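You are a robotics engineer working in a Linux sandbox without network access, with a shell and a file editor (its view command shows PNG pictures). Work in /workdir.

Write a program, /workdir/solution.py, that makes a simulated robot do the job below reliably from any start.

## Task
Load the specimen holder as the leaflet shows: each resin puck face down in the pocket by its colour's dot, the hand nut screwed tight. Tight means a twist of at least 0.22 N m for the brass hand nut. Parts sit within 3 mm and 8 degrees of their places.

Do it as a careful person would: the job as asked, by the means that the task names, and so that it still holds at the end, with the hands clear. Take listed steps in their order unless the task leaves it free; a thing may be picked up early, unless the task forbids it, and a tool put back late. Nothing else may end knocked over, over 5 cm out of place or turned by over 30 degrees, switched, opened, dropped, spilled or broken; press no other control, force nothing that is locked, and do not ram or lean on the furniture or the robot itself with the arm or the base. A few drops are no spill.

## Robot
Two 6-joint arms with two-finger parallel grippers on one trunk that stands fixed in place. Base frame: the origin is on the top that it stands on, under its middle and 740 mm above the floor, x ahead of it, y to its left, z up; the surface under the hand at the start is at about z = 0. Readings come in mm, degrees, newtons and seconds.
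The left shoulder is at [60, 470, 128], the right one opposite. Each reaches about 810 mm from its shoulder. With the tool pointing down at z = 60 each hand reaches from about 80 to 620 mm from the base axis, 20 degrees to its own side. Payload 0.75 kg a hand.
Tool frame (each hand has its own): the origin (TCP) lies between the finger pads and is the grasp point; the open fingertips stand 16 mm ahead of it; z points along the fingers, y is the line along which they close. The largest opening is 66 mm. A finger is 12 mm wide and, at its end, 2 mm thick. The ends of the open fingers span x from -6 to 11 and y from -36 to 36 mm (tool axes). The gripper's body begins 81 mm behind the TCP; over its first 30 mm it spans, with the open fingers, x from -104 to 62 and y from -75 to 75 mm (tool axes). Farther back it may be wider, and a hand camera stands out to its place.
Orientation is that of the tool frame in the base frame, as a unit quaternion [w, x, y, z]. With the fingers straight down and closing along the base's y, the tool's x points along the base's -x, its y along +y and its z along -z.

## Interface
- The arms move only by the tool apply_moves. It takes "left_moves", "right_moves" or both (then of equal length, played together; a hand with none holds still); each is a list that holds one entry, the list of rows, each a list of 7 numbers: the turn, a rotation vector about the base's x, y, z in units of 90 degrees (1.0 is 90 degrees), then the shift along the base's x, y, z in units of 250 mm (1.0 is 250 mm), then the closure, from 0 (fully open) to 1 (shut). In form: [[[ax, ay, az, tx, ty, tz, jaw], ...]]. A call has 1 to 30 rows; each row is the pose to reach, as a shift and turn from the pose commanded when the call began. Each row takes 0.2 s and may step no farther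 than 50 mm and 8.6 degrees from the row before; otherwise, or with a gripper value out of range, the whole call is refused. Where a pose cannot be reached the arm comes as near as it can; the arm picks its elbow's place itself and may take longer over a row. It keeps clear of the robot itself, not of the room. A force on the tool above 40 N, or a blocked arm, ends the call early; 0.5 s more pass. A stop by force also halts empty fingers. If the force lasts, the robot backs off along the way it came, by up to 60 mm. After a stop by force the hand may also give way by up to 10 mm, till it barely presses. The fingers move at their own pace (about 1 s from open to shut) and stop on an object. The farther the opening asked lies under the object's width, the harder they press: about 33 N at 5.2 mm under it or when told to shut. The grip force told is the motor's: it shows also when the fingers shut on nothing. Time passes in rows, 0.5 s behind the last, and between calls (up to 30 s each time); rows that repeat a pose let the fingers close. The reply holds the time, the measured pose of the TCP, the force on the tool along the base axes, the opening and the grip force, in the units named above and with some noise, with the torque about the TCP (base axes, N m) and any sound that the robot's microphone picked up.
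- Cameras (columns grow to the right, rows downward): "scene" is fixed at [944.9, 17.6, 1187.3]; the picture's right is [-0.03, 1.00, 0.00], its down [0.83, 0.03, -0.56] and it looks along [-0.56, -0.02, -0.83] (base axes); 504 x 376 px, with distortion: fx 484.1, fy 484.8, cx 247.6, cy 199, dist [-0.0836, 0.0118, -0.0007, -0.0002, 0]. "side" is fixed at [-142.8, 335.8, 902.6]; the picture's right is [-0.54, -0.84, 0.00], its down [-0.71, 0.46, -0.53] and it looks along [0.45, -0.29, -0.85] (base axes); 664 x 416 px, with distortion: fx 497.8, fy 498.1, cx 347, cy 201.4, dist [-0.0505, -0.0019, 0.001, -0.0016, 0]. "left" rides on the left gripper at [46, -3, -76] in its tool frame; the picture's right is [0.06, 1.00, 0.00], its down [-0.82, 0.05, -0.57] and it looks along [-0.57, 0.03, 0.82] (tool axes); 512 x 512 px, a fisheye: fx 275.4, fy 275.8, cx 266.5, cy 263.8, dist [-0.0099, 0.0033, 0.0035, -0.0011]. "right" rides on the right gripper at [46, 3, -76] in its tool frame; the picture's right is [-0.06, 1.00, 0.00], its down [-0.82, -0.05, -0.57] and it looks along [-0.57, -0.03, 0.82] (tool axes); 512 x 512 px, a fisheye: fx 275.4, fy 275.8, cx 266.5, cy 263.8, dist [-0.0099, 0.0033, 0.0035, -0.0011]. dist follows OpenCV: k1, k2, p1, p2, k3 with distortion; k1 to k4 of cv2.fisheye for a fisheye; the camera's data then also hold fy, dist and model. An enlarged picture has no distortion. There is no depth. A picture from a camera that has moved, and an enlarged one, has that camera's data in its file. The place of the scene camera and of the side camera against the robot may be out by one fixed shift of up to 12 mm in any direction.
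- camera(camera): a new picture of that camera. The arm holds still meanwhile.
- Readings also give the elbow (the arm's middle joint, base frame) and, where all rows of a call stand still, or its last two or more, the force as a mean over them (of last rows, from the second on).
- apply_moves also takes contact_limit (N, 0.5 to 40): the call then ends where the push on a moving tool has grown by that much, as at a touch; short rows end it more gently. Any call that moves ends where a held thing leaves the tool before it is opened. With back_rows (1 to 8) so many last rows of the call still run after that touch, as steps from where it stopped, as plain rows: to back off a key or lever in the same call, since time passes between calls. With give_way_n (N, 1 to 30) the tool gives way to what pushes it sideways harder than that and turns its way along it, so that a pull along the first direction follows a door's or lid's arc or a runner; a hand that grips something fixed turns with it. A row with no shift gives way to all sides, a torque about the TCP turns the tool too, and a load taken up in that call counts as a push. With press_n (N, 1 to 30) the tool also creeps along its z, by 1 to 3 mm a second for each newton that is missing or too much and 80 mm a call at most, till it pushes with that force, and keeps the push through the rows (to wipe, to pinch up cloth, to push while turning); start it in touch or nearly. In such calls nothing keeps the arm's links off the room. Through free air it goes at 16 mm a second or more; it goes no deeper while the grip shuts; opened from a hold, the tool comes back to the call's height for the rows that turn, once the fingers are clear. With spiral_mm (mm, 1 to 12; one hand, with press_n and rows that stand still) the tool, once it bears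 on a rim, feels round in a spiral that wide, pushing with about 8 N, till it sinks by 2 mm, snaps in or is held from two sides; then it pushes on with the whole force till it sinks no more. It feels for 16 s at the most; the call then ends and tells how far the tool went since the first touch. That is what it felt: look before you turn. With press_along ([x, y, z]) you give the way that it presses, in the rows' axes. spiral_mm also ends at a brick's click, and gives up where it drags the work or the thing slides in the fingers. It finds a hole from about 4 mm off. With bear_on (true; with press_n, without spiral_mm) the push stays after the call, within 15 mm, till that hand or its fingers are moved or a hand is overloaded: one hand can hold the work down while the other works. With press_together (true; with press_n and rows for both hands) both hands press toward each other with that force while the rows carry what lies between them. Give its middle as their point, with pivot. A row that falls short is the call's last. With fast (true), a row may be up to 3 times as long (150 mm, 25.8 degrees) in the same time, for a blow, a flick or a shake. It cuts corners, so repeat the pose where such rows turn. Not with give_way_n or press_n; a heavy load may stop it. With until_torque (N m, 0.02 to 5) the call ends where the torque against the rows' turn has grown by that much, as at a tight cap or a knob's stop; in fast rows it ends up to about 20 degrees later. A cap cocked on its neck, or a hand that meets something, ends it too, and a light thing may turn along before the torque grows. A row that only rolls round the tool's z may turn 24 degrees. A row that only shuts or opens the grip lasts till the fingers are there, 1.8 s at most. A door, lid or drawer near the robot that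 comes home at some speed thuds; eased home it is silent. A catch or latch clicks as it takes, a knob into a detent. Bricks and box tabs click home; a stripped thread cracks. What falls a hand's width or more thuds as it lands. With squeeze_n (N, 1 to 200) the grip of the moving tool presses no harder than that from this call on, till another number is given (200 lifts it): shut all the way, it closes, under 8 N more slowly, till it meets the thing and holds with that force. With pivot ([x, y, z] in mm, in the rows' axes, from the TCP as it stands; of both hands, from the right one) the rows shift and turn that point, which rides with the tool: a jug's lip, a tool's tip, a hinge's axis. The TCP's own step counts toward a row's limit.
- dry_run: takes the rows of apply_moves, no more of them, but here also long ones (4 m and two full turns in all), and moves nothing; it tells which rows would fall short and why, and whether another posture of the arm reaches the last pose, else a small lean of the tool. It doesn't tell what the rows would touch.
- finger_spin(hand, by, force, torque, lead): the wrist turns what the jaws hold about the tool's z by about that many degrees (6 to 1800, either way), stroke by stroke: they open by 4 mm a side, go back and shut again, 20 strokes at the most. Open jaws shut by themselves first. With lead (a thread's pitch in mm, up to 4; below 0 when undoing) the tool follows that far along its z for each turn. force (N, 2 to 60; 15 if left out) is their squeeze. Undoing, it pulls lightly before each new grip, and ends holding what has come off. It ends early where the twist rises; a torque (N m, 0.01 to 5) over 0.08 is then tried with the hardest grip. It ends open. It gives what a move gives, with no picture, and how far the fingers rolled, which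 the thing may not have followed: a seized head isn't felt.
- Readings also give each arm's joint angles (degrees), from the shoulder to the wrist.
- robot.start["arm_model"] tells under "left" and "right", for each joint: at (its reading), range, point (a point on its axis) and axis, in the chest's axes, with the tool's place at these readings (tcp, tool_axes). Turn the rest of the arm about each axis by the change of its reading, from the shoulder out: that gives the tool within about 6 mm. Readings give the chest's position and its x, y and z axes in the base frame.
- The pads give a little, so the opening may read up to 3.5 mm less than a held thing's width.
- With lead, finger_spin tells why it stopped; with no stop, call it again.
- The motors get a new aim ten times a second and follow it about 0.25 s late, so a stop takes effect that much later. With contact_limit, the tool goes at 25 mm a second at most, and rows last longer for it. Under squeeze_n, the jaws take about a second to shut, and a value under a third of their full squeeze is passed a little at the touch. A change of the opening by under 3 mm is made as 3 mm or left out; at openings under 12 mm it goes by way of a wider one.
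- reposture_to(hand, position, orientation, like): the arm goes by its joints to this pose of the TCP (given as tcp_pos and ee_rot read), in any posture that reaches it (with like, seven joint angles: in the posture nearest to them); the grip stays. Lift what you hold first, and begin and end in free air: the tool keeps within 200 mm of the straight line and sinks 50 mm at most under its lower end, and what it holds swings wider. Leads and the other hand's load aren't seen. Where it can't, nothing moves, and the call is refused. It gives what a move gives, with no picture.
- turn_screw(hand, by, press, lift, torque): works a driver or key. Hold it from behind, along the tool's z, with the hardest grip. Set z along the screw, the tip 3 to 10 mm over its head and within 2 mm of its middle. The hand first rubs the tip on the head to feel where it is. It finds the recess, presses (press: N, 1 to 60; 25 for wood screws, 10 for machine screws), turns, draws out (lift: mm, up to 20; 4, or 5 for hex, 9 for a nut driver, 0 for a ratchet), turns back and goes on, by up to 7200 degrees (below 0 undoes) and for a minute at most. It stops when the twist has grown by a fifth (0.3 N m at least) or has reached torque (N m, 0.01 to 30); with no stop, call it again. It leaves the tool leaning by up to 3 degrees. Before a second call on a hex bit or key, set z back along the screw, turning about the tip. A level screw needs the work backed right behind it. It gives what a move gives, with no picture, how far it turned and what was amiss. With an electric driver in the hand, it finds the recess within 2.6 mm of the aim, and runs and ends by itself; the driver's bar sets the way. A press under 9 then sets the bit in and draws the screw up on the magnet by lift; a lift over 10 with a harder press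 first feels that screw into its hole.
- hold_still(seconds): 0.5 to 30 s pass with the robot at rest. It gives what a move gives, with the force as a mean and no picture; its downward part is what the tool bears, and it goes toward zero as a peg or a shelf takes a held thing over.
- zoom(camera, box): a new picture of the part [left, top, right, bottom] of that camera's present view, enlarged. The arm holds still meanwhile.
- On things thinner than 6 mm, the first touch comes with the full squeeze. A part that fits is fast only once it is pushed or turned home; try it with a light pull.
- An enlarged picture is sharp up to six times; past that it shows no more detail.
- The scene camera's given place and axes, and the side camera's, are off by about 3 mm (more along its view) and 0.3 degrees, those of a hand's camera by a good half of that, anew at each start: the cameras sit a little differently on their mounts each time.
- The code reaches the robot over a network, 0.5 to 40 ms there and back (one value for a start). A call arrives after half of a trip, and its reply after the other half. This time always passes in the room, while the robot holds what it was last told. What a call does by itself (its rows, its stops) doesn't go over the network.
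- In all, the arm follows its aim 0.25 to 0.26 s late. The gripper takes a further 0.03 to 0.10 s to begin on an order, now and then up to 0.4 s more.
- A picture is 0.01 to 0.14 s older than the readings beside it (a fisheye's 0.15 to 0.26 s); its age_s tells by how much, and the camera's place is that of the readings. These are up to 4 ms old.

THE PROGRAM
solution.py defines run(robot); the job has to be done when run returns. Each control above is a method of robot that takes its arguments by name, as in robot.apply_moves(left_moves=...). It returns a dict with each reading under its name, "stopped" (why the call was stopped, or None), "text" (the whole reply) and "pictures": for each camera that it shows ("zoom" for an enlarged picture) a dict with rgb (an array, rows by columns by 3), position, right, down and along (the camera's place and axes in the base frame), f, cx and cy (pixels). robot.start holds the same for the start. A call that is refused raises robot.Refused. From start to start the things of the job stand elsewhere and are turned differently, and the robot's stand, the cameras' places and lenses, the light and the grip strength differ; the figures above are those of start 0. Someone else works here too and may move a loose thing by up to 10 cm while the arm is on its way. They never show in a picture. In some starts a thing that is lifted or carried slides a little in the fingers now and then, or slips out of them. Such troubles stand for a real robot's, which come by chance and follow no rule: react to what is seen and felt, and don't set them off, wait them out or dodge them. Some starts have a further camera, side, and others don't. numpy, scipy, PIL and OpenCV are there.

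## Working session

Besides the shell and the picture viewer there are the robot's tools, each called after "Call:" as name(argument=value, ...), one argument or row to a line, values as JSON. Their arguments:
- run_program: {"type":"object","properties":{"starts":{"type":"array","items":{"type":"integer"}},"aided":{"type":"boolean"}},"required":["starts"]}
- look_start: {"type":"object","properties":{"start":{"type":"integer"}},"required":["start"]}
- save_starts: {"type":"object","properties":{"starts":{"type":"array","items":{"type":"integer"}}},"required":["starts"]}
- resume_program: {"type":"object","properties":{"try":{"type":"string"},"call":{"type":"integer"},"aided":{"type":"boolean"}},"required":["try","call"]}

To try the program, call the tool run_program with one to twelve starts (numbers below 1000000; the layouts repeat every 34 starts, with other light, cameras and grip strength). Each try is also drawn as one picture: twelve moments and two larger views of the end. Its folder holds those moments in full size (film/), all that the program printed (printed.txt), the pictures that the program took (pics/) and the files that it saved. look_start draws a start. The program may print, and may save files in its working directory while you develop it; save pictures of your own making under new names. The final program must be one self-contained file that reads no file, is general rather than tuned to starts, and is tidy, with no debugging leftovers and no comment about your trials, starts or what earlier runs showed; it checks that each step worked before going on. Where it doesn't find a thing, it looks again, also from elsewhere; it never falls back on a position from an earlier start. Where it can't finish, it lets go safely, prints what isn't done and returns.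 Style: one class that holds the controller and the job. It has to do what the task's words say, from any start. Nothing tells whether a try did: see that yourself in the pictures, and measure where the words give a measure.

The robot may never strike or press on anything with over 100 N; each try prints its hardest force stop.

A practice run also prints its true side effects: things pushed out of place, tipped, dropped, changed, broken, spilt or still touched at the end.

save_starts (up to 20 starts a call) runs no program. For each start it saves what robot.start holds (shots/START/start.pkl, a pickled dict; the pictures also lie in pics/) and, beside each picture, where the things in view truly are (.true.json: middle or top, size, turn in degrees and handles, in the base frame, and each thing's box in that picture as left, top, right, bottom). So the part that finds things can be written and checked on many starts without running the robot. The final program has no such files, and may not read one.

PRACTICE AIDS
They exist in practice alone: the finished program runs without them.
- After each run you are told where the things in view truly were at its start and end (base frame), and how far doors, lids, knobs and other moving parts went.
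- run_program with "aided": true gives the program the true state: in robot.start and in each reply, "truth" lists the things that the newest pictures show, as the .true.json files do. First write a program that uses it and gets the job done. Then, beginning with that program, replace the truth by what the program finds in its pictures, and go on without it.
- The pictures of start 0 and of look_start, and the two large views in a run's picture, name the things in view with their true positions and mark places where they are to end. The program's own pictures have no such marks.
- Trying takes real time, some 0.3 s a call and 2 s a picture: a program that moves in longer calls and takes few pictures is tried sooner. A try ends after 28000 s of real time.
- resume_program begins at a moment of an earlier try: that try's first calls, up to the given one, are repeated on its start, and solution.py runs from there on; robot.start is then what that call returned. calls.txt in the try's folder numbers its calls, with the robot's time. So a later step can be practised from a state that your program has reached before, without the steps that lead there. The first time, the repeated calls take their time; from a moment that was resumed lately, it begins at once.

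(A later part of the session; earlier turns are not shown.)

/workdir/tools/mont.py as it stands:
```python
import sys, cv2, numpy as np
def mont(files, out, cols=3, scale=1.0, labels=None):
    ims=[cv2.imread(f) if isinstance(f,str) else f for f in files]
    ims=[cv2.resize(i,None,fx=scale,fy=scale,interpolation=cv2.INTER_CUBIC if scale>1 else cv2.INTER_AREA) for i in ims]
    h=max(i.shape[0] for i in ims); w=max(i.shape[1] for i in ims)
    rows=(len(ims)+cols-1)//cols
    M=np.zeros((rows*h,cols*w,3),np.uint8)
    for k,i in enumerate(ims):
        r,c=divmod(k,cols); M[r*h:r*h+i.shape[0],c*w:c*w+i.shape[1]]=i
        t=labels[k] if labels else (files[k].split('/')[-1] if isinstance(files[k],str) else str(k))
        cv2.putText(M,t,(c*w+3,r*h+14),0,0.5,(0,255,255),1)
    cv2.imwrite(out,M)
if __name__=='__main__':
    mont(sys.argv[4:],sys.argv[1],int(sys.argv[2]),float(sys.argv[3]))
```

```bash
cd /workdir; ls -R runs/004_start0 | head -60; head -c 1200 runs/004_start0/printed.txt; cat runs/004_start0/calls.txt; python3 tools/mont.py v/a.png 3 1.2 runs/004_start0/pics/00[1-6]_zoom*.png;  python3 tools/mont.py v/b.png 3 1.1 runs/004_start0/pics/00[7-9]_zoom*.png runs/004_start0/pics/01*_zoom*.png; cat runs/004_start0/pics/001*.json
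```

```text
runs/004_start0:
calls.txt
film
film.png
pics
printed.txt
solution.py

runs/004_start0/film:
00_0s.png
01_0s.png
02_0s.png
03_0s.png
04_0s.png
05_0s.png
06_1s.png
07_1s.png
08_1s.png
09_1s.png
10_1s.png
11_1s.png

runs/004_start0/pics:
000_left.json
000_left.png
000_right.json
000_right.png
000_scene.json
000_scene.png
000_side.json
000_side.png
001_zoom.json
001_zoom.png
002_zoom.json
002_zoom.png
003_zoom.json
003_zoom.png
004_zoom.json
004_zoom.png
005_zoom.json
005_zoom.png
006_zoom.json
006_zoom.png
007_zoom.json
007_zoom.png
008_zoom.json
008_zoom.png
009_zoom.json
009_zoom.png
010_zoom.json
010_zoom.png
011_zoom.json
011_zoom.png
012_zoom.json
012_zoom.png
013_zoom.json
013_zoom.png
/workdir/runs/004_start0 3.13.15 (main, Aug  5 2026, 12:25:43) [GCC 15.3.0] ['.link', 'solution.py', 'printed.txt', 'pics']
['Refused', 'start']
dict_keys(['stopped', 'text', 'time', 'left_tcp_pos', 'left_ee_rot', 'left_force', 'left_wrist_torque', 'left_opening', 'left_gripper_force', 'left_joint angles', 'left_elbow', 'right_tcp_pos', 'right_ee_rot', 'right_force', 'right_wrist_torque', 'right_opening', 'right_gripper_force', 'right_joint angles', 'right_elbow', 'chest position', 'chest axes', 'truth', 'pictures', 'arm_model'])
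[{'name': 'levelling plate', 'centre': [309.0, -21.0, 38.0], 'size': [170.0, 170.0, 75.0], 'yaw': -85.0, 'tilt': 0, 'foot_top_z': [0.0, 75.0]}, {'name': 'silver pocket disc', 'centre': [360.0, 185.0, 30.0], 'size': [160.0, 160.0, 23.0], 'yaw': -95.0, 'tilt': 0, 'foot_top_z': [18.0, 41.0]}, {'name': 'brass drive pin', 'centre': [430.0, 344.0, 20.0], 'size': [12.0, 12.0, 40.0], 'yaw': 151.0, 'tilt': 0, 'foot_top_z': [0.0, 40.0]}, {'name': 'brass drive pin', 'centre': [371.0, 296.0, 29.0], 'size': [12.0, 12.0, 40.0], 'yaw': -95.0, 'tilt': 0, 'foot_top_z': [9.0, 49.0]}, {'name': 'brass drive pin', 'centre': [290.0, 344.0, 20.0], 'size': [12.0, 12.0, 40.0], 'ya1 0.1 s zoom
2 0.1 s zoom
3 0.2 s zoom
4 0.2 s zoom
5 0.3 s zoom
6 0.3 s zoom
7 0.4 s zoom
8 0.4 s zoom
9 0.5 s zoom
10 0.5 s zoom
11 0.6 s zoom
12 0.6 s zoom
13 0.7 s zoom
{"position": [268.5, 155.0, 301.7], "right": [-0.0547, 0.9985, 0.0098], "down": [0.8214, 0.0394, 0.5691], "along": [0.5678, 0.0391, -0.8222], "f": 207.6, "cx": 445.0, "cy": 66.6, "age_s": 0.219}
```

View /workdir/v/a.png

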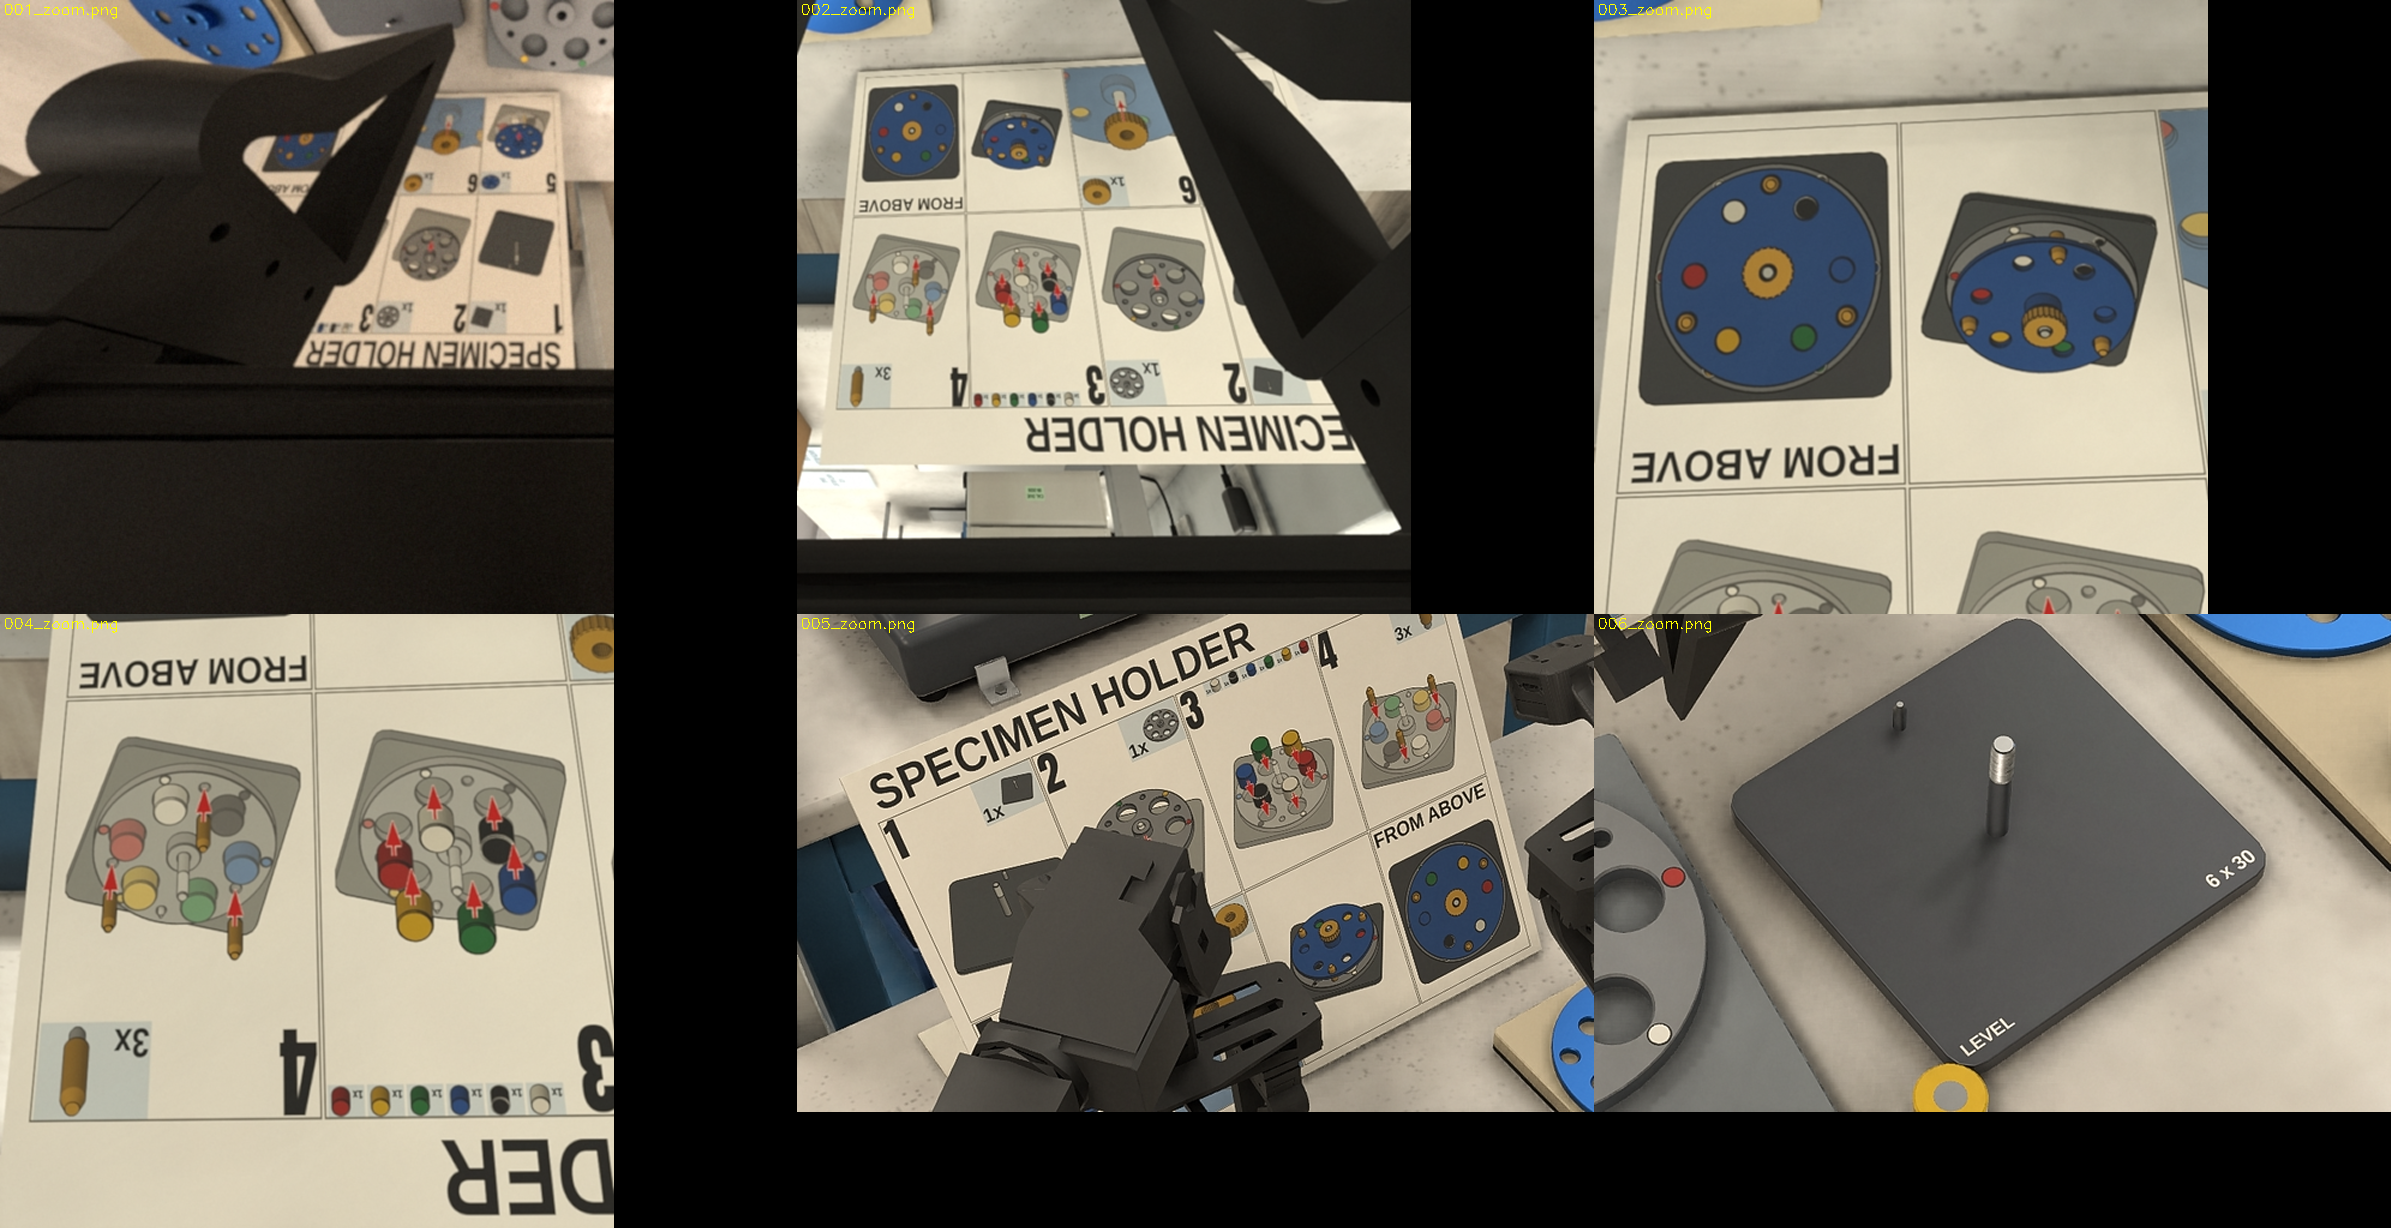

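View /workdir/v/b.png

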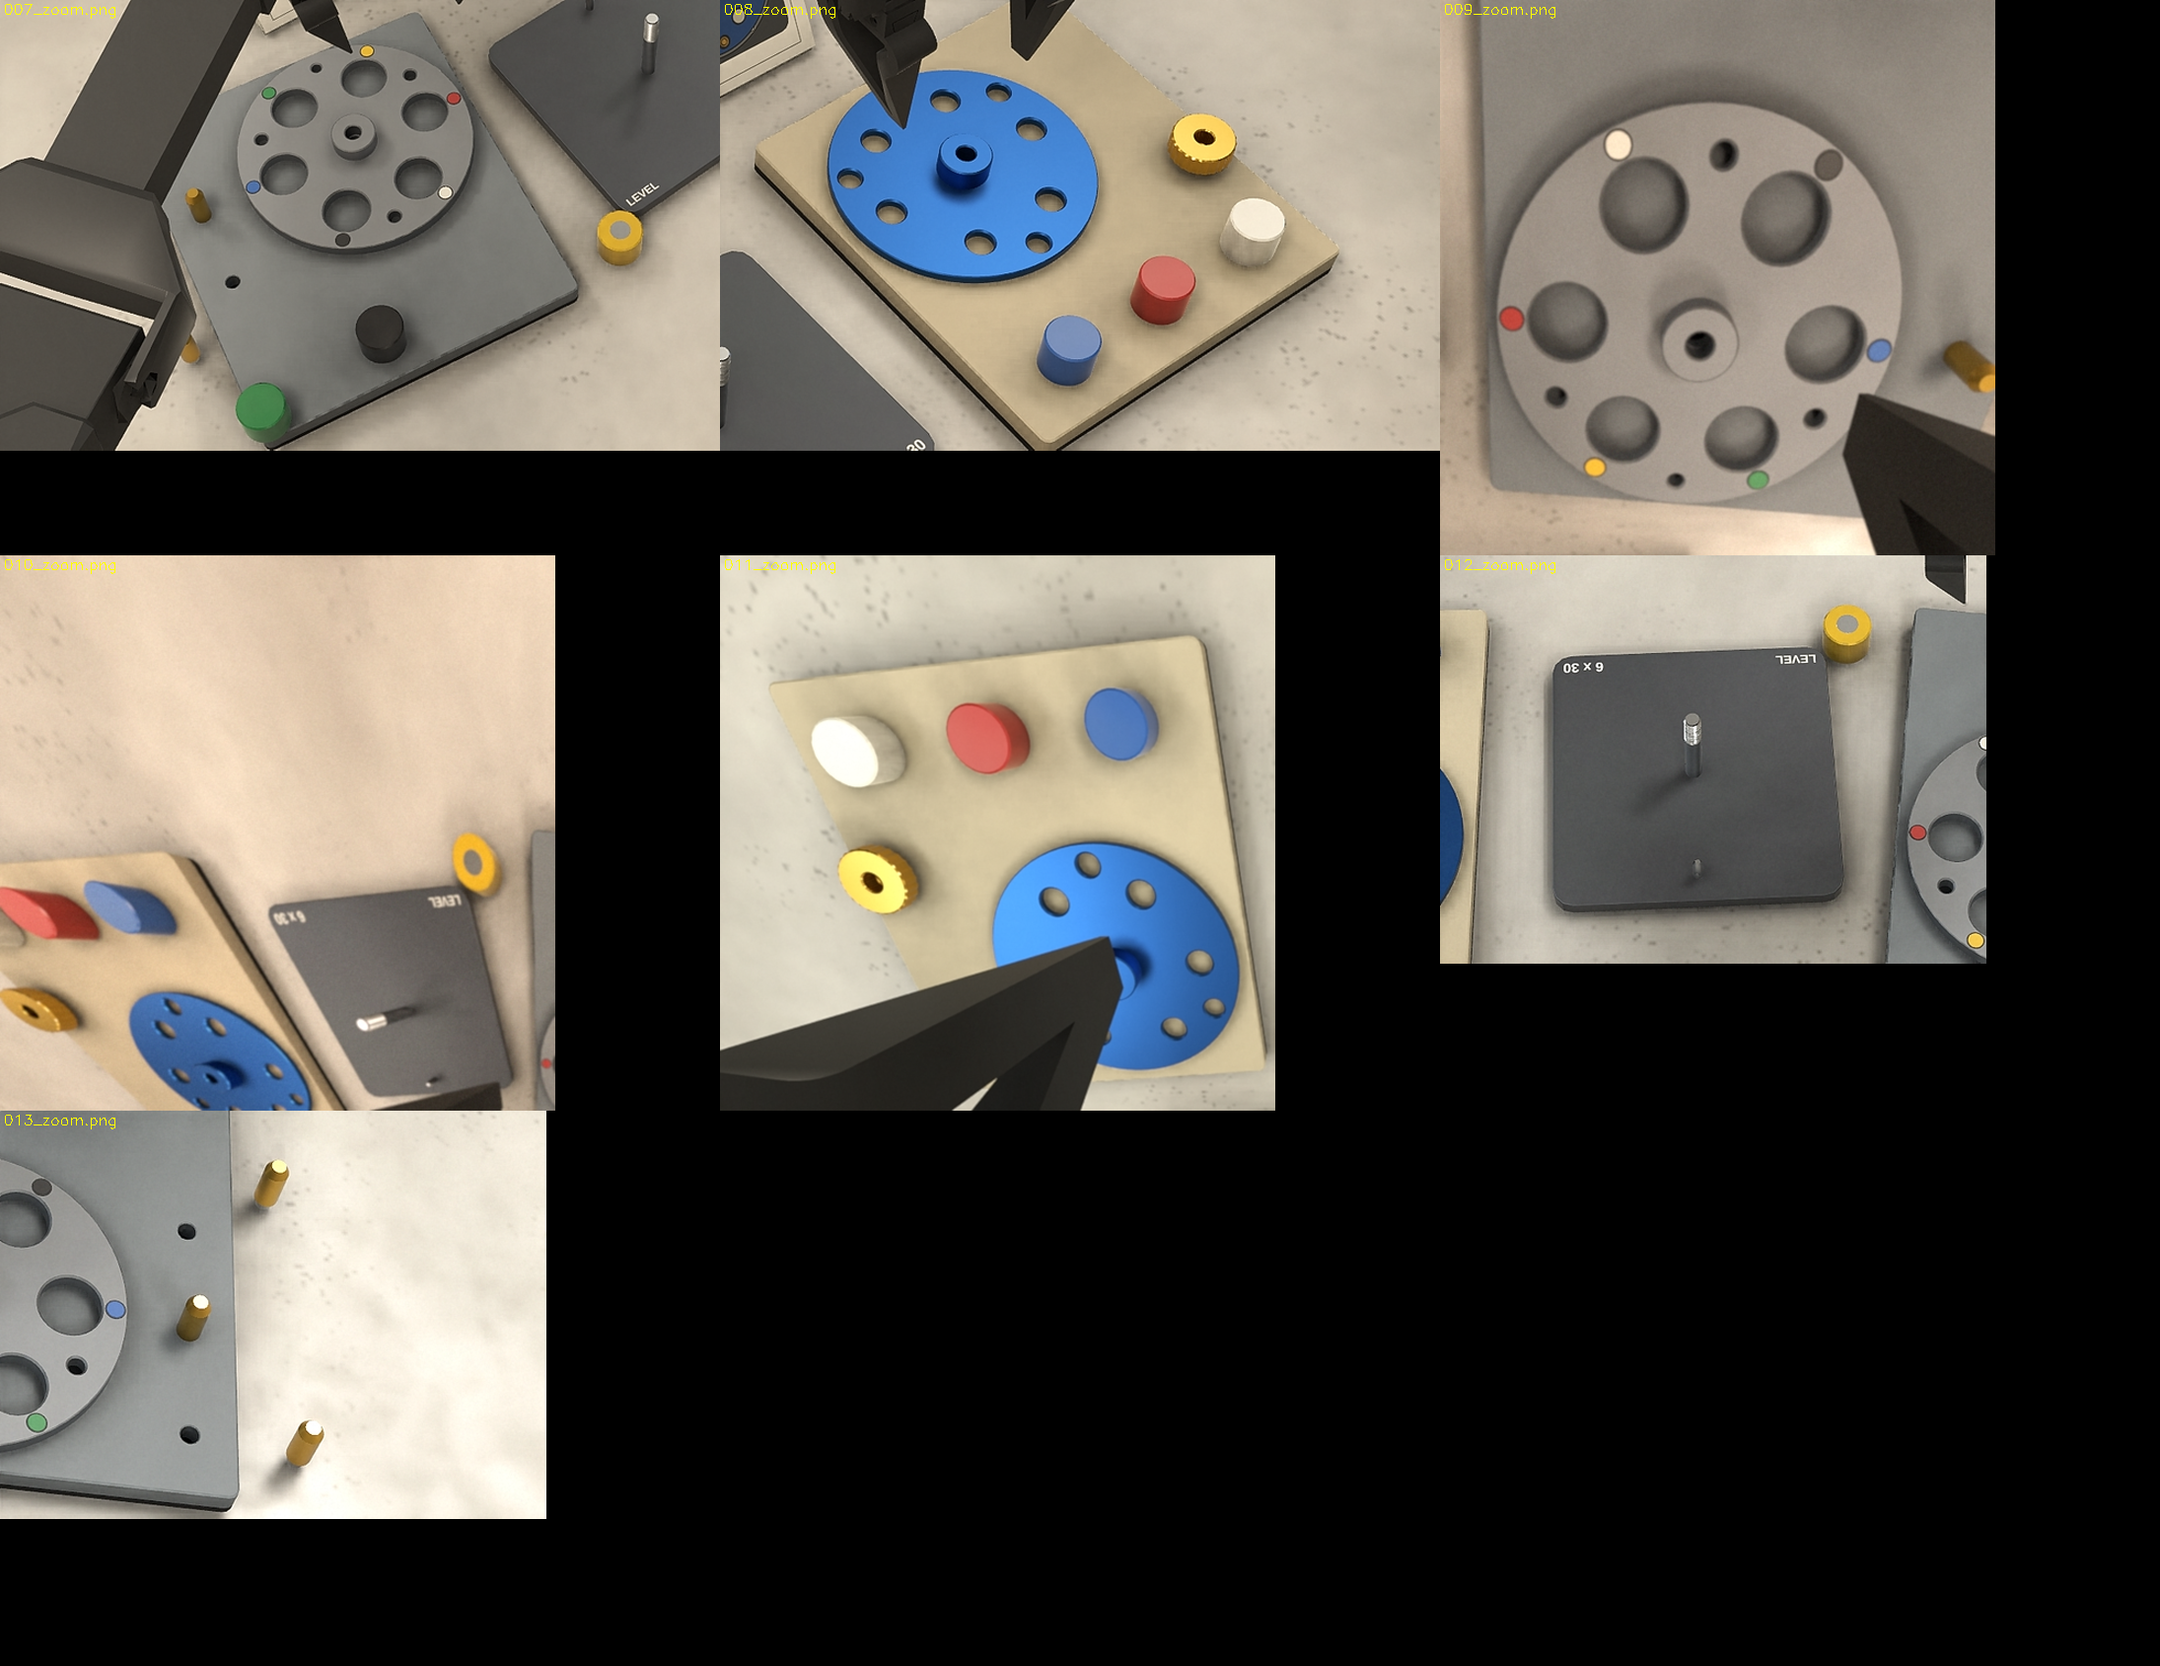

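```bash
cd /workdir; mkdir -p dev; cat > dev/base.py <<'E'
import numpy as np, pickle, time, cv2
from scipy.spatial.transform import Rotation as Rot
def rv(v): return Rot.from_rotvec(np.asarray(v,float)).as_matrix()
def logR(R): return Rot.from_matrix(R).as_rotvec()
def q2R(q): return Rot.from_quat([q[1],q[2],q[3],q[0]]).as_matrix()
def Rz(d): return rv([0,0,np.radians(d)])
def Ry(d): return rv([0,np.radians(d),0])
def Rx(d): return rv([np.radians(d),0,0])
DOWN=np.diag([-1.,1,-1])
class Log:
    def __init__(s,robot):
        s.robot=robot; s.log=[('start',{},robot.start)]; s.last=robot.start
        s.cmd={h:[np.array(robot.start[h+'_tcp_pos']),q2R(robot.start[h+'_ee_rot'])] for h in ('left','right')}
        s.jaw={'left':0.,'right':0.}
    def call(s,name,**kw):
        t=time.time(); r=getattr(s.robot,name)(**kw); r['wall']=time.time()-t
        r['cmd']={h:[c[0].copy(),c[1].copy()] for h,c in s.cmd.items()}
        s.log.append((name,kw,r)); 
        if 'left_tcp_pos' in r: s.last=r
        return r
    def pose(s,h): return np.array(s.last[h+'_tcp_pos']),q2R(s.last[h+'_ee_rot'])
    def rows(s,h,poses,**kw):
        p0,R0=s.cmd[h]
        rows=[list(logR(R@R0.T)/(np.pi/2))+list((np.array(p)-p0)/250)+[s.jaw[h]] for p,R in poses]
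        s.cmd[h]=[np.array(poses[-1][0],float),poses[-1][1]]
        return s.call('apply_moves',**{h+'_moves':[[[float(x) for x in r] for r in rows]]},**kw)
    def go(s,h,p,R=None,step=30,astep=7,hold=0,**kw):
        p0,R0=s.cmd[h]; p=np.array(p,float); R=R0 if R is None else R
        w=logR(R@R0.T); n=int(max(1,np.ceil(np.linalg.norm(p-p0)/step),np.ceil(np.degrees(np.linalg.norm(w))/astep)))
        poses=[(p0+(p-p0)*k/n,rv(w*k/n)@R0) for k in range(1,n+1)]+[(p,R)]*hold
        for i in range(0,len(poses),30): r=s.rows(h,poses[i:i+30],**kw)
        return r
    def save(s,fn='log.pkl'): pickle.dump(s.log,open(fn,'wb'))
    def err(s,h):
        p,R=s.pose(h); return np.round(p-s.cmd[h][0],1),np.round(np.degrees(logR(R@s.cmd[h][1].T)),2)
E
cat > solution.py <<'E'
import sys; sys.path.insert(0,'/workdir/dev')
from base import *
def run(robot):
    L=Log(robot); h='left'
    def pr(tag,r): print(tag,*L.err(h),r[h+'_force'],r[h+'_joint angles'],r['time'],round(r['wall'],2),list(r.get('pictures',{})),r['stopped'])
    r=L.go(h,[330,150,150],DOWN); pr('go',r); print(r['text'])
    r=L.call('hold_still',seconds=1); pr('hold',r)
    r=L.call('hold_still',seconds=3); pr('hold',r)
    r=L.call('camera',camera='left'); print(r['wall'],r['text'])
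    r=L.call('zoom',camera='left',box=[200,150,330,280]); print(r['wall'],r['text'])
    for ax in range(3):
        for d in [1,1,1,1,1,1,1,1,-1,-1,-1,-1,-1,-1,-1,-1,-1,-1,-1,-1,1,1,1,1]:
            p=L.cmd[h][0].copy(); p[ax]+=d*1.5
            r=L.go(h,p); pr(f'step{ax} {d}',r)
    r=L.call('dry_run',left_moves=[[[0,0,0,0,-1.2,0,0]]]); print(r)
    L.save()
E
```

```text
(no output)
```

Call:
run_program(
  starts=[0],
)

```text
start 0: the program ran to its end; ended at 60 s after 78 calls; force stops 0; side effects: none; picture: runs/005_start0/film.png
truly, at the start (base frame, mm): levelling plate middle [309.0, -21.0, 38.0], turned -85.0 degrees; silver pocket disc middle [360.0, 185.0, 30.0], turned -95.0 degrees; brass drive pin middle [430.0, 344.0, 20.0], turned 151.0 degrees; brass drive pin middle [371.0, 296.0, 29.0], turned -95.0 degrees; brass drive pin middle [290.0, 344.0, 20.0], turned -115.0 degrees; red resin puck middle [239.0, -264.0, 30.0], turned -87.0 degrees; yellow resin puck middle [208.0, 70.0, 12.0], turned 106.0 degrees; green resin puck middle [221.0, 323.0, 30.0], turned -81.0 degrees; blue resin puck middle [236.0, -196.0, 30.0], turned -87.0 degrees; black resin puck middle [226.0, 238.0, 30.0], turned -151.0 degrees; white resin puck middle [242.0, -332.0, 30.0], turned -87.0 degrees; blue pressure plate middle [367.0, -230.0, 28.0], turned -87.0 degrees; brass hand nut middle [306.0, -353.0, 26.0], turned -76.0 degrees; grey specimen holder board middle [324.0, 212.0, 9.0], turned -95.0 degrees; beige specimen holder board middle [331.0, -260.0, 9.0], turned -87.0 degrees; specimen holder leaflet middle [592.0, -14.0, 133.0], turned -88.0 degrees
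truly, at the end (base frame, mm): levelling plate middle [309.0, -21.0, 38.0], turned -85.0 degrees; silver pocket disc middle [360.0, 185.0, 30.0], turned -95.0 degrees; brass drive pin middle [430.0, 344.0, 20.0], turned 151.0 degrees; brass drive pin middle [371.0, 296.0, 29.0], turned -95.0 degrees; brass drive pin middle [290.0, 344.0, 20.0], turned -115.0 degrees; red resin puck middle [239.0, -264.0, 30.0], turned -87.0 degrees; yellow resin puck middle [208.0, 70.0, 12.0], turned 106.0 degrees; green resin puck middle [221.0, 323.0, 30.0], turned -81.0 degrees; blue resin puck middle [236.0, -196.0, 30.0], turned -87.0 degrees; black resin puck middle [226.0, 238.0, 30.0], turned -151.0 degrees; white resin puck middle [242.0, -332.0, 30.0], turned -87.0 degrees; blue pressure plate middle [367.0, -230.0, 28.0], turned -87.0 degrees; brass hand nut middle [306.0, -353.0, 26.0], turned -76.0 degrees; grey specimen holder board middle [324.0, 212.0, 9.0], turned -95.0 degrees; specimen holder leaflet middle [592.0, -14.0, 133.0], turned -88.0 degrees; beige specimen holder board middle [331.0, -260.0, 9.0], turned -87.0 degrees
.1, 80.5, 49.9] 49.9 0.77 [] None
step2 -1 [-1.4  0.7 -3. ] [0.34 0.34 0.  ] [2.2, -2.4, 0.3] [49.9, 12.8, 0.0, 87.5, 0.1, 80.4, 49.9] 50.7 0.77 [] None
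step2 -1 [-0.6 -0.4 -1.3] [ 0.11  0.23 -0.  ] [2.8, -2.4, 1.4] [49.9, 12.7, 0.0, 87.5, 0.1, 80.0, 49.9] 51.4 0.78 [] None
step2 -1 [-0.2 -1.1 -0.7] [ 0.  0. -0.] [2.7, -2.8, 2.5] [49.9, 12.7, 0.0, 87.6, 0.1, 79.7, 49.9] 52.2 0.76 [] None
step2 -1 [-0.3 -0.6  0.3] [ 0.  0. -0.] [3.5, -2.8, 0.9] [49.9, 12.7, 0.0, 87.8, 0.1, 79.5, 49.9] 52.9 0.77 [] None
step2 -1 [-0.6 -0.4 -0.5] [ 0.  0. -0.] [3.2, -2.6, 2.1] [49.9, 12.7, 0.0, 88.2, 0.1, 79.1, 49.9] 53.7 0.76 [] None
step2 -1 [-0.8  0.  -0.9] [ 0.  0. -0.] [2.7, -2.6, 1.2] [49.9, 12.7, 0.0, 88.5, 0.1, 78.8, 49.9] 54.4 1.38 [] None
step2 -1 [-0.6 -0.2  0.5] [-0.11  0.   -0.  ] [1.3, -2.4, 1.9] [49.9, 12.7, 0.0, 88.6, 0.1, 78.7, 49.9] 55.2 0.79 [] None
step2 -1 [-0.8 -0.1  0.8] [-0.11  0.   -0.  ] [1.3, -1.7, 1.4] [49.9, 12.7, 0.0, 88.8, 0.1, 78.4, 49.9] 55.9 0.78 [] None
step2 -1 [-0.1 -0.9  2.2] [-0.34 -0.23 -0.  ] [2.0, -1.6, 1.9] [49.9, 12.7, 0.0, 88.9, 0.1, 78.1, 49.9] 56.7 0.78 [] None
step2 -1 [-0.6 -0.5  2.3] [-0.23 -0.23 -0.  ] [2.0, -2.0, 2.4] [49.9, 12.7, 0.0, 89.1, 0.1, 77.9, 49.9] 57.4 0.78 [] None
step2 1 [-0.6 -0.4  0.6] [-0.23 -0.23 -0.  ] [0.1, -1.6, 0.7] [49.9, 12.7, 0.0, 89.2, 0.1, 77.9, 49.9] 58.2 0.74 [] None
step2 1 [-0.6 -0.4 -1. ] [-0.23 -0.23 -0.  ] [1.1, -1.1, -1.0] [49.9, 12.7, 0.0, 89.2, 0.1, 77.9, 49.9] 58.9 0.79 [] None
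step2 1 [-1.1  0.5 -2.5] [ 0.  0. -0.] [-1.0, 0.8, -1.9] [49.9, 12.7, 0.0, 89.2, 0.1, 78.1, 49.9] 59.6 1.36 [] None
step2 1 [-1.8  1.5 -3.9] [0.34 0.34 0.  ] [-1.1, 1.9, -2.7] [49.9, 12.7, 0.0, 89.2, 0.1, 78.5, 49.9] 60.4 0.78 [] None
{'stopped': None, 'text': 'left hand would fall short: row 1 (row 1: the arm is stretched; short by 124.0 mm and 0.0 degrees; no clear posture reaches the last pose from here)', 'left hand would fall short': 'row 1 (row 1: the arm is stretched; short by 124.0 mm and 0.0 degrees; no clear posture reaches the last pose from here)', 'pictures': {}, 'wall': 0.24802637100219727, 'cmd': {'left': [array([330., 150., 150.]), array([[-1.00000000e+00, -5.29012341e-19,  4.66274157e-19],
       [ 5.18866657e-19,  1.00000000e+00,  1.12655896e-18],
       [ 4.20137793e-19, -1.60877131e-18, -1.00000000e+00]])], 'right': [array([ 270.7, -100. ,  276.4]), array([[-0.999964  , -0.00603567, -0.00596368],
       [-0.00596368,  0.99991   , -0.01201735],
       [ 0.00603567, -0.01198135, -0.99991   ]])]}}
```

```bash
cd /workdir; head -n 78 runs/005_start0/printed.txt | cut -c1-200 | grep -v "^right_\|^chest"
```

```text
go [-1.   0.7  4.8] [-0.46 -0.34  0.11] [0.4, -1.4, 3.1] [49.8, 12.0, 0.0, 88.5, 0.1, 79.0, 49.8] 1.3 1.34 [] None
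time: 1.3
left_tcp_pos: [329.0, 150.7, 154.8]
left_ee_rot: [0.003, -0.001, 1.0, -0.004]
left_force: [0.4, -1.4, 3.1]
left_wrist_torque: [0.18, 0.11, 0.02]
left_opening: 66.0
left_gripper_force: 0.1
left_joint angles: [49.8, 12.0, 0.0, 88.5, 0.1, 79.0, 49.8]
left_elbow: [138.1, 378.1, 409.1]
left joints allow a turn about the tool's z of: [220.0, -120.0]
hold [-1.2  0.9  3.8] [-0.34 -0.23  0.11] [-0.9, -0.9, 1.9] [49.8, 12.1, 0.0, 88.5, 0.1, 79.0, 49.8] 2.8 1.24 [] None
hold [-1.2  1.2  3.2] [-0.34 -0.23  0.11] [-0.3, -0.4, 3.1] [49.8, 12.1, 0.0, 88.6, 0.1, 78.9, 49.8] 6.3 2.69 [] None
2.3406033515930176 taken
1.4192240238189697 3.63 times; it has an f, cx and cy of its own
step0 1 [-2.7  1.1  3. ] [-0.34 -0.23  0.11] [-0.5, 1.0, 1.7] [49.8, 12.1, 0.0, 88.6, 0.1, 78.9, 49.8] 7.2 0.73 [] None
step0 1 [-3.1  1.6  1.7] [-0.23 -0.11 -0.  ] [-2.1, 3.9, -1.1] [49.7, 12.3, 0.0, 88.6, 0.1, 78.9, 49.6] 7.9 0.74 [] None
step0 1 [-3.1  1.6  0.5] [-0.11  0.   -0.  ] [-3.4, 5.1, -2.4] [49.5, 12.6, 0.0, 88.5, 0.1, 78.9, 49.4] 8.7 0.73 [] None
step0 1 [-3.   1.7  0.4] [-0.23  0.   -0.  ] [-4.0, 4.6, -1.8] [49.4, 12.8, 0.0, 88.2, 0.1, 78.9, 49.3] 9.4 0.72 [] None
step0 1 [-3.2  1.   0.6] [-0.23 -0.11 -0.  ] [-4.6, 5.0, -1.9] [49.3, 13.0, 0.0, 87.9, 0.1, 78.9, 49.2] 10.2 0.73 [] None
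step0 1 [-2.6  1.4  0.2] [-0.23 -0.11 -0.  ] [-3.6, 4.9, -1.8] [49.0, 13.2, 0.0, 87.7, 0.1, 79.0, 49.0] 10.9 0.58 [] None
step0 1 [-3.5  1.1  0.3] [-0.23  0.   -0.  ] [-5.1, 3.6, -1.4] [49.0, 13.4, 0.0, 87.4, 0.1, 79.1, 48.9] 11.7 0.66 [] None
step0 1 [-3.2  1.7  0.6] [-0.23 -0.11  0.11] [-3.7, 4.1, -1.6] [48.7, 13.5, 0.0, 87.2, 0.1, 79.2, 48.7] 12.4 1.41 [] None
step0 -1 [-1.7  1.8  0.7] [-0.23  0.    0.11] [-2.9, 3.4, -1.2] [48.7, 13.5, 0.0, 87.2, 0.1, 79.2, 48.7] 13.2 0.77 [] None
step0 -1 [-0.4  1.5  0.7] [-0.23  0.    0.11] [-0.9, 0.1, 0.2] [48.7, 13.5, 0.0, 87.2, 0.1, 79.2, 48.8] 13.9 0.73 [] None
step0 -1 [0.1 0.7 0.7] [-0.23  0.    0.11] [2.1, -1.3, 2.3] [48.9, 13.5, 0.0, 87.2, 0.1, 79.2, 48.9] 14.7 0.72 [] None
step0 -1 [1.2 0.5 0.1] [-0.11  0.    0.11] [2.4, -3.5, 1.8] [49.0, 13.5, 0.0, 87.2, 0.1, 79.2, 49.0] 15.4 0.76 [] None
step0 -1 [ 0.7  1.4 -2. ] [0.23 0.34 0.11] [2.4, -3.5, 1.0] [49.1, 13.5, 0.0, 87.7, 0.1, 79.2, 49.1] 16.2 0.75 [] None
step0 -1 [ 0.9  1.  -2.6] [0.34 0.34 0.  ] [3.5, -5.0, 1.7] [49.3, 13.5, 0.0, 87.9, 0.1, 79.2, 49.3] 16.9 0.74 [] None
step0 -1 [ 1.2  1.3 -4.5] [0.46 0.46 0.  ] [4.5, -5.8, 1.3] [49.4, 13.4, 0.0, 88.2, 0.1, 78.9, 49.4] 17.7 1.41 [] None
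step0 -1 [ 0.9  0.1 -5. ] [0.46 0.57 0.  ] [5.8, -4.7, 1.6] [49.7, 13.4, 0.0, 88.3, 0.1, 78.9, 49.6] 18.4 0.75 [] None
step0 -1 [ 1.2  0.7 -6.2] [0.57 0.57 0.11] [4.6, -5.3, 0.3] [49.8, 13.4, 0.0, 88.6, 0.1, 78.8, 49.8] 19.1 0.71 [] None
step0 -1 [ 1.6  0.2 -5.9] [0.57 0.57 0.  ] [4.5, -5.2, 0.5] [50.0, 13.3, 0.0, 88.7, 0.1, 78.8, 49.9] 19.9 0.75 [] None
step0 -1 [ 1.2  0.2 -5.2] [0.46 0.46 0.11] [4.5, -5.6, 0.7] [50.1, 13.0, 0.0, 89.0, 0.1, 78.8, 50.1] 20.6 0.76 [] None
step0 -1 [ 0.5  0.5 -4.4] [0.46 0.46 0.11] [5.2, -6.9, 0.6] [50.3, 12.6, 0.0, 89.4, 0.1, 78.7, 50.3] 21.4 0.75 [] None
step0 1 [-1.1  0.5 -4.3] [0.46 0.46 0.11] [1.7, -2.5, -0.1] [50.3, 12.6, 0.0, 89.4, 0.1, 78.7, 50.3] 22.1 0.72 [] None
step0 1 [-2.3  0.7 -4.2] [0.46 0.46 0.  ] [1.5, -1.8, -0.9] [50.3, 12.6, 0.0, 89.4, 0.1, 78.7, 50.3] 22.9 1.37 [] None
step0 1 [-3.3  1.4 -4.1] [0.46 0.46 0.  ] [-2.0, 1.7, -1.3] [50.2, 12.6, 0.0, 89.4, 0.1, 78.7, 50.2] 23.6 0.74 [] None
step0 1 [-3.3  1.5 -3.4] [0.34 0.46 0.  ] [-1.8, 3.2, -1.5] [50.0, 12.6, 0.0, 89.2, 0.1, 78.7, 50.0] 24.4 0.72 [] None
step1 1 [-1.9  0.6 -3.2] [0.34 0.34 0.  ] [0.1, 0.1, -0.3] [49.8, 12.6, 0.0, 89.2, 0.1, 78.7, 49.8] 25.1 0.75 [] None
step1 1 [-1.4  0.1 -3.1] [0.34 0.34 0.  ] [2.1, -2.5, -0.2] [49.7, 12.6, 0.0, 89.2, 0.1, 78.7, 49.6] 25.9 0.73 [] None
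step1 1 [-1.3 -1.2 -3.1] [0.34 0.34 0.  ] [3.4, -4.0, 0.7] [49.6, 12.6, 0.0, 89.2, 0.1, 78.7, 49.6] 26.6 0.76 [] None
step1 1 [-0.9 -0.9 -4.4] [0.46 0.46 0.  ] [4.9, -5.7, 0.2] [49.4, 12.6, 0.0, 89.5, 0.1, 78.7, 49.4] 27.4 0.75 [] None
step1 1 [-0.9 -1.8 -5.4] [0.46 0.46 0.  ] [4.6, -5.8, 1.4] [49.4, 12.5, 0.0, 89.8, 0.1, 78.5, 49.3] 28.1 1.38 [] None
step1 1 [-0.3 -1.1 -5.5] [0.46 0.46 0.  ] [4.8, -5.7, 1.7] [49.1, 12.3, 0.0, 90.1, 0.1, 78.3, 49.1] 28.9 0.66 [] None
step1 1 [-1.5 -1.  -5.1] [0.46 0.46 0.  ] [4.3, -5.7, 1.2] [49.1, 11.9, 0.0, 90.5, 0.1, 78.3, 49.1] 29.6 0.59 [] None
step1 1 [-1.2 -1.4 -4.6] [0.46 0.46 0.  ] [4.6, -5.8, 0.5] [49.0, 11.8, 0.0, 90.7, 0.1, 78.3, 48.9] 30.4 0.71 [] None
step1 -1 [-1.   0.3 -4.5] [0.46 0.46 0.  ] [2.9, -3.2, 0.1] [49.0, 11.7, 0.0, 90.7, 0.1, 78.3, 48.9] 31.1 0.75 [] None
step1 -1 [-1.   1.8 -4.5] [0.46 0.46 0.  ] [0.3, -0.6, -2.2] [49.0, 11.7, 0.0, 90.7, 0.1, 78.3, 48.9] 31.9 0.74 [] None
step1 -1 [-0.9  3.  -4.1] [0.46 0.34 0.11] [-2.2, 2.3, -2.0] [49.0, 11.7, 0.0, 90.6, 0.1, 78.3, 49.0] 32.6 0.75 [] None
step1 -1 [-1.3  2.4 -2.3] [ 0.23  0.23 -0.  ] [-1.3, 3.2, -3.1] [49.2, 11.7, 0.0, 90.3, 0.1, 78.3, 49.2] 33.4 1.39 [] None
step1 -1 [-0.5  2.8 -0.7] [ 0.  0. -0.] [-3.0, 3.6, -2.6] [49.2, 11.7, 0.0, 90.0, 0.1, 78.4, 49.2] 34.1 0.74 [] None
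step1 -1 [-0.7  2.   0.9] [-0.23 -0.11 -0.  ] [-4.2, 4.7, -2.4] [49.4, 11.7, 0.0, 89.6, 0.1, 78.4, 49.4] 34.9 0.7 [] None
step1 -1 [0.  2.8 0.8] [-0.23 -0.11  0.11] [-4.3, 5.1, -1.5] [49.4, 12.0, 0.0, 89.3, 0.1, 78.5, 49.4] 35.6 0.76 [] None
step1 -1 [-0.4  2.3  0.7] [-0.23 -0.11 -0.  ] [-3.4, 5.7, -1.7] [49.7, 12.2, 0.0, 89.0, 0.1, 78.6, 49.6] 36.5 0.83 [] None
step1 -1 [-0.7  2.9  0.9] [-0.23 -0.11  0.11] [-3.3, 4.8, -1.9] [49.8, 12.3, 0.0, 88.8, 0.1, 78.7, 49.8] 37.2 0.72 [] None
step1 -1 [-1.3  3.6  0.6] [-0.23 -0.11 -0.  ] [-3.7, 5.1, -1.8] [49.9, 12.4, 0.0, 88.7, 0.1, 78.7, 49.9] 38.0 0.74 [] None
step1 -1 [-0.8  2.9  0.2] [-0.23 -0.11  0.11] [-3.6, 4.8, -1.2] [50.1, 12.7, 0.0, 88.3, 0.1, 78.7, 50.1] 38.7 1.43 [] None
step1 -1 [-1.2  3.3 -0.1] [-0.23 -0.11  0.11] [-3.6, 5.2, -0.7] [50.1, 12.8, 0.0, 88.2, 0.1, 78.7, 50.2] 39.5 0.76 [] None
step1 1 [-1.2  1.7 -0.1] [-0.23 -0.11  0.11] [-1.6, 1.8, -0.6] [50.2, 12.9, 0.0, 88.2, 0.1, 78.8, 50.2] 40.2 0.77 [] None
step1 1 [-1.2  0.3 -0.1] [-0.23 -0.11  0.11] [-2.4, 2.4, -1.5] [50.2, 12.9, 0.0, 88.2, 0.1, 78.8, 50.2] 40.9 0.75 [] None
step1 1 [-0.9 -1.  -0.1] [-0.23 -0.11 -0.  ] [-0.4, -0.1, -0.7] [50.1, 12.9, 0.0, 88.2, 0.1, 78.8, 50.1] 41.7 0.68 [] None
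step1 1 [-0.9 -2.4 -0.1] [-0.23 -0.11 -0.  ] [2.3, -3.6, 0.6] [50.1, 12.9, 0.0, 88.2, 0.1, 78.8, 50.0] 42.5 0.54 [] None
step2 1 [-0.9 -2.2 -1.7] [-0.11 -0.11 -0.  ] [1.9, -1.9, 0.2] [50.1, 12.9, 0.0, 88.2, 0.1, 78.8, 50.0] 43.2 0.62 [] None
step2 1 [-1.2 -0.9 -2.9] [ 0.11  0.11 -0.  ] [-0.2, -1.0, -1.6] [50.1, 12.8, 0.0, 88.2, 0.1, 79.1, 50.0] 44.0 1.4 [] None
step2 1 [-1.7 -0.2 -4.4] [ 0.23  0.23 -0.  ] [0.4, 1.3, -1.9] [50.0, 12.8, 0.0, 88.2, 0.1, 79.3, 50.0] 44.7 0.75 [] None
step2 1 [-2.1  0.3 -5.8] [0.34 0.34 0.  ] [-1.6, 0.7, -2.6] [50.0, 12.8, 0.0, 88.2, 0.1, 79.5, 49.9] 45.4 0.76 [] None
step2 1 [-2.2  0.8 -6.9] [0.46 0.46 0.  ] [-1.1, 0.1, -2.9] [50.0, 12.8, 0.0, 88.1, 0.1, 79.8, 49.9] 46.2 0.78 [] None
```

```bash
cd /workdir; cat >> dev/base.py <<'E'

SH={'left':np.array([60,470,128.]),'right':np.array([60,-470,128.])}
SG={'left':-1,'right':1}
L1=np.hypot(300,60); A1=np.degrees(np.arctan2(60,300)); L2=300.; L3=200.
def fk(h,q,full=False):
    s=SG[h]; R1=Rz(s*q[0]); R2=R1@Ry(q[1]); e=SH[h]+R2@np.array([60,0,300.])
    R3=R2@Ry(q[2]); w=e+R3@np.array([0,0,L2]); R4=R3@Rz(s*q[3]); R5=R4@Ry(q[4]); R6=R5@Rz(s*q[5])
    p=w+R6[:,2]*L3
    if full: return p,R6,e,w,[s*np.array([0,0,1.]),R1[:,1],R1[:,1],s*R3[:,2],R4[:,1],s*R6[:,2]],[SH[h],SH[h],e,w,w,w]
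    return p,R6
def ik(h,p,R):
    s=SG[h]; w=np.asarray(p)-R[:,2]*L3-SH[h]; a=np.degrees(np.arctan2(w[1],w[0])); r=np.hypot(w[0],w[1]); d=np.hypot(r,w[2])
    c=(d*d-L1*L1-L2*L2)/(2*L1*L2)
    if abs(c)>1: return None
    b=np.arccos(c); up=np.degrees(np.arctan2(r,w[2])-np.arctan2(L2*np.sin(b),L1+L2*np.cos(b)))
    q2=up-A1; q3=np.degrees(b)+A1
    M=(Rz(a)@Ry(q2+q3)).T@R
    q5=np.degrees(np.arccos(np.clip(M[2,2],-1,1))); q4=np.degrees(np.arctan2(M[1,2],M[0,2])); q6=np.degrees(np.arctan2(M[2,1],-M[2,0]))
    return np.array([s*a,q2,q3,s*q4,q5,s*q6])
def qof(r,h): return np.array(r[h+'_joint angles'])[[0,1,3,4,5,6]]
def orient(h,p,yaw=0,lean=0,side=0):
    d=np.asarray(p)-SH[h]; a=np.degrees(np.arctan2(d[1],d[0]))
    return Rz(a+yaw)@Ry(-lean)@Rx(side)@DOWN
E
python3 - <<'E'
import sys; sys.path.insert(0,'dev')
from base import *
L=pickle.load(open('runs/005_start0/log.pkl','rb'))
for i in [0,1,20,40]:
  r=L[i][2]
  for h in ['left','right']:
    p,R=fk(h,qof(r,h)); print(np.round(p-r[h+'_tcp_pos'],1),np.round(np.degrees(logR(R.T@q2R(r[h+'_ee_rot']))),2),np.round(ik(h,r[h+'_tcp_pos'],q2R(r[h+'_ee_rot']))-qof(r,h),2))
E
cat > solution.py <<'E'
import sys; sys.path.insert(0,'/workdir/dev')
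from base import *
def run(robot):
    L=Log(robot); rng=np.random.default_rng(1)
    T={t['name']:t for t in robot.start['truth']}
    park={'left':[250,430,260],'right':[250,-430,260]}
    L.go('right',park['right'],orient('right',park['right']))
    for h,name in (('left','silver pocket disc'),('right','blue pressure plate')):
        c=np.array(T[name]['centre']); n=0
        while n<26:
            p=np.array([rng.uniform(190,380),rng.uniform(-20,350)*(1 if h=='left' else -1),rng.uniform(125,220)])
            R=orient(h,p,rng.uniform(-110,110),rng.uniform(-25,40),rng.uniform(-15,15))
            q=ik(h,p,R)
            if q is None or q[2]<25 or q[4]>120 or q[4]<25 or abs(q[3])>70 or abs(q[5])>160: continue
            cam=p+R@np.array([46,0,-76]); v=R.T@(c-cam); v/=np.linalg.norm(v)
            ax=np.array([-0.25,0,0.97])
            if v@ax<np.cos(np.radians(30)) or v[0]<-0.45: continue
            n+=1
            p0,R0=L.cmd[h]; q0=ik(h,p0,R0)
            k=int(max(2,np.ceil(np.abs(q-q0).max()/4.5),np.ceil(np.linalg.norm(p-p0)/25),np.ceil(np.abs(q-q0)[2:].sum()/8)))
            poses=[fk(h,q0+(q-q0)*i/k) for i in range(1,k+1)]
            for i in range(0,k,30): r=L.rows(h,poses[i:i+30])
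            r=L.call('hold_still',seconds=0.5)
            L.call('camera',camera=h)
            print(h,n,*L.err(h),r['stopped'])
        q0=ik(h,*L.cmd[h]); q=ik(h,park[h],orient(h,park[h])); k=int(np.ceil(np.abs(q-q0).sum()/8)); poses=[fk(h,q0+(q-q0)*i/k) for i in range(1,k+1)]
        for i in range(0,k,30): r=L.rows(h,poses[i:i+30])
        L.save()
E
```

```text
[ 0.5 -0.  -0. ] [ 0.04 -0.05  0.03] [ 0.06 -0.11  0.15 -0.01 -0.1   0.03]
[ 0.5  0.2 -0.7] [-0.09 -0.1  -0.04] [ 0.06 -0.18  0.13 -0.05 -0.08  0.01]
[ 0.4 -0.  -0.5] [ 0.01 -0.1  -0.1 ] [ 0.07 -0.12  0.07 -0.07 -0.02  0.18]
[ 0.5  0.2 -0.6] [-0.09 -0.1  -0.04] [ 0.06 -0.19  0.16 -0.05 -0.1   0.01]
[ 0.4 -0.4  0.1] [-0.14  0.06  0.02] [ 0.02 -0.01  0.03 -0.05  0.12  0.01]
[-0.1  0.4 -0.1] [ 0.04 -0.14 -0.02] [ 0.03 -0.1   0.14 -0.15 -0.07 -0.02]
[ 0.  -0.6 -0.2] [-0.07 -0.12 -0.09] [ 0.01 -0.12  0.12 -0.14 -0.04  0.14]
[-0.2  0.5  0. ] [ 0.04 -0.02 -0.02] [-0.03 -0.07  0.11 -0.04 -0.02 -0.06]
```

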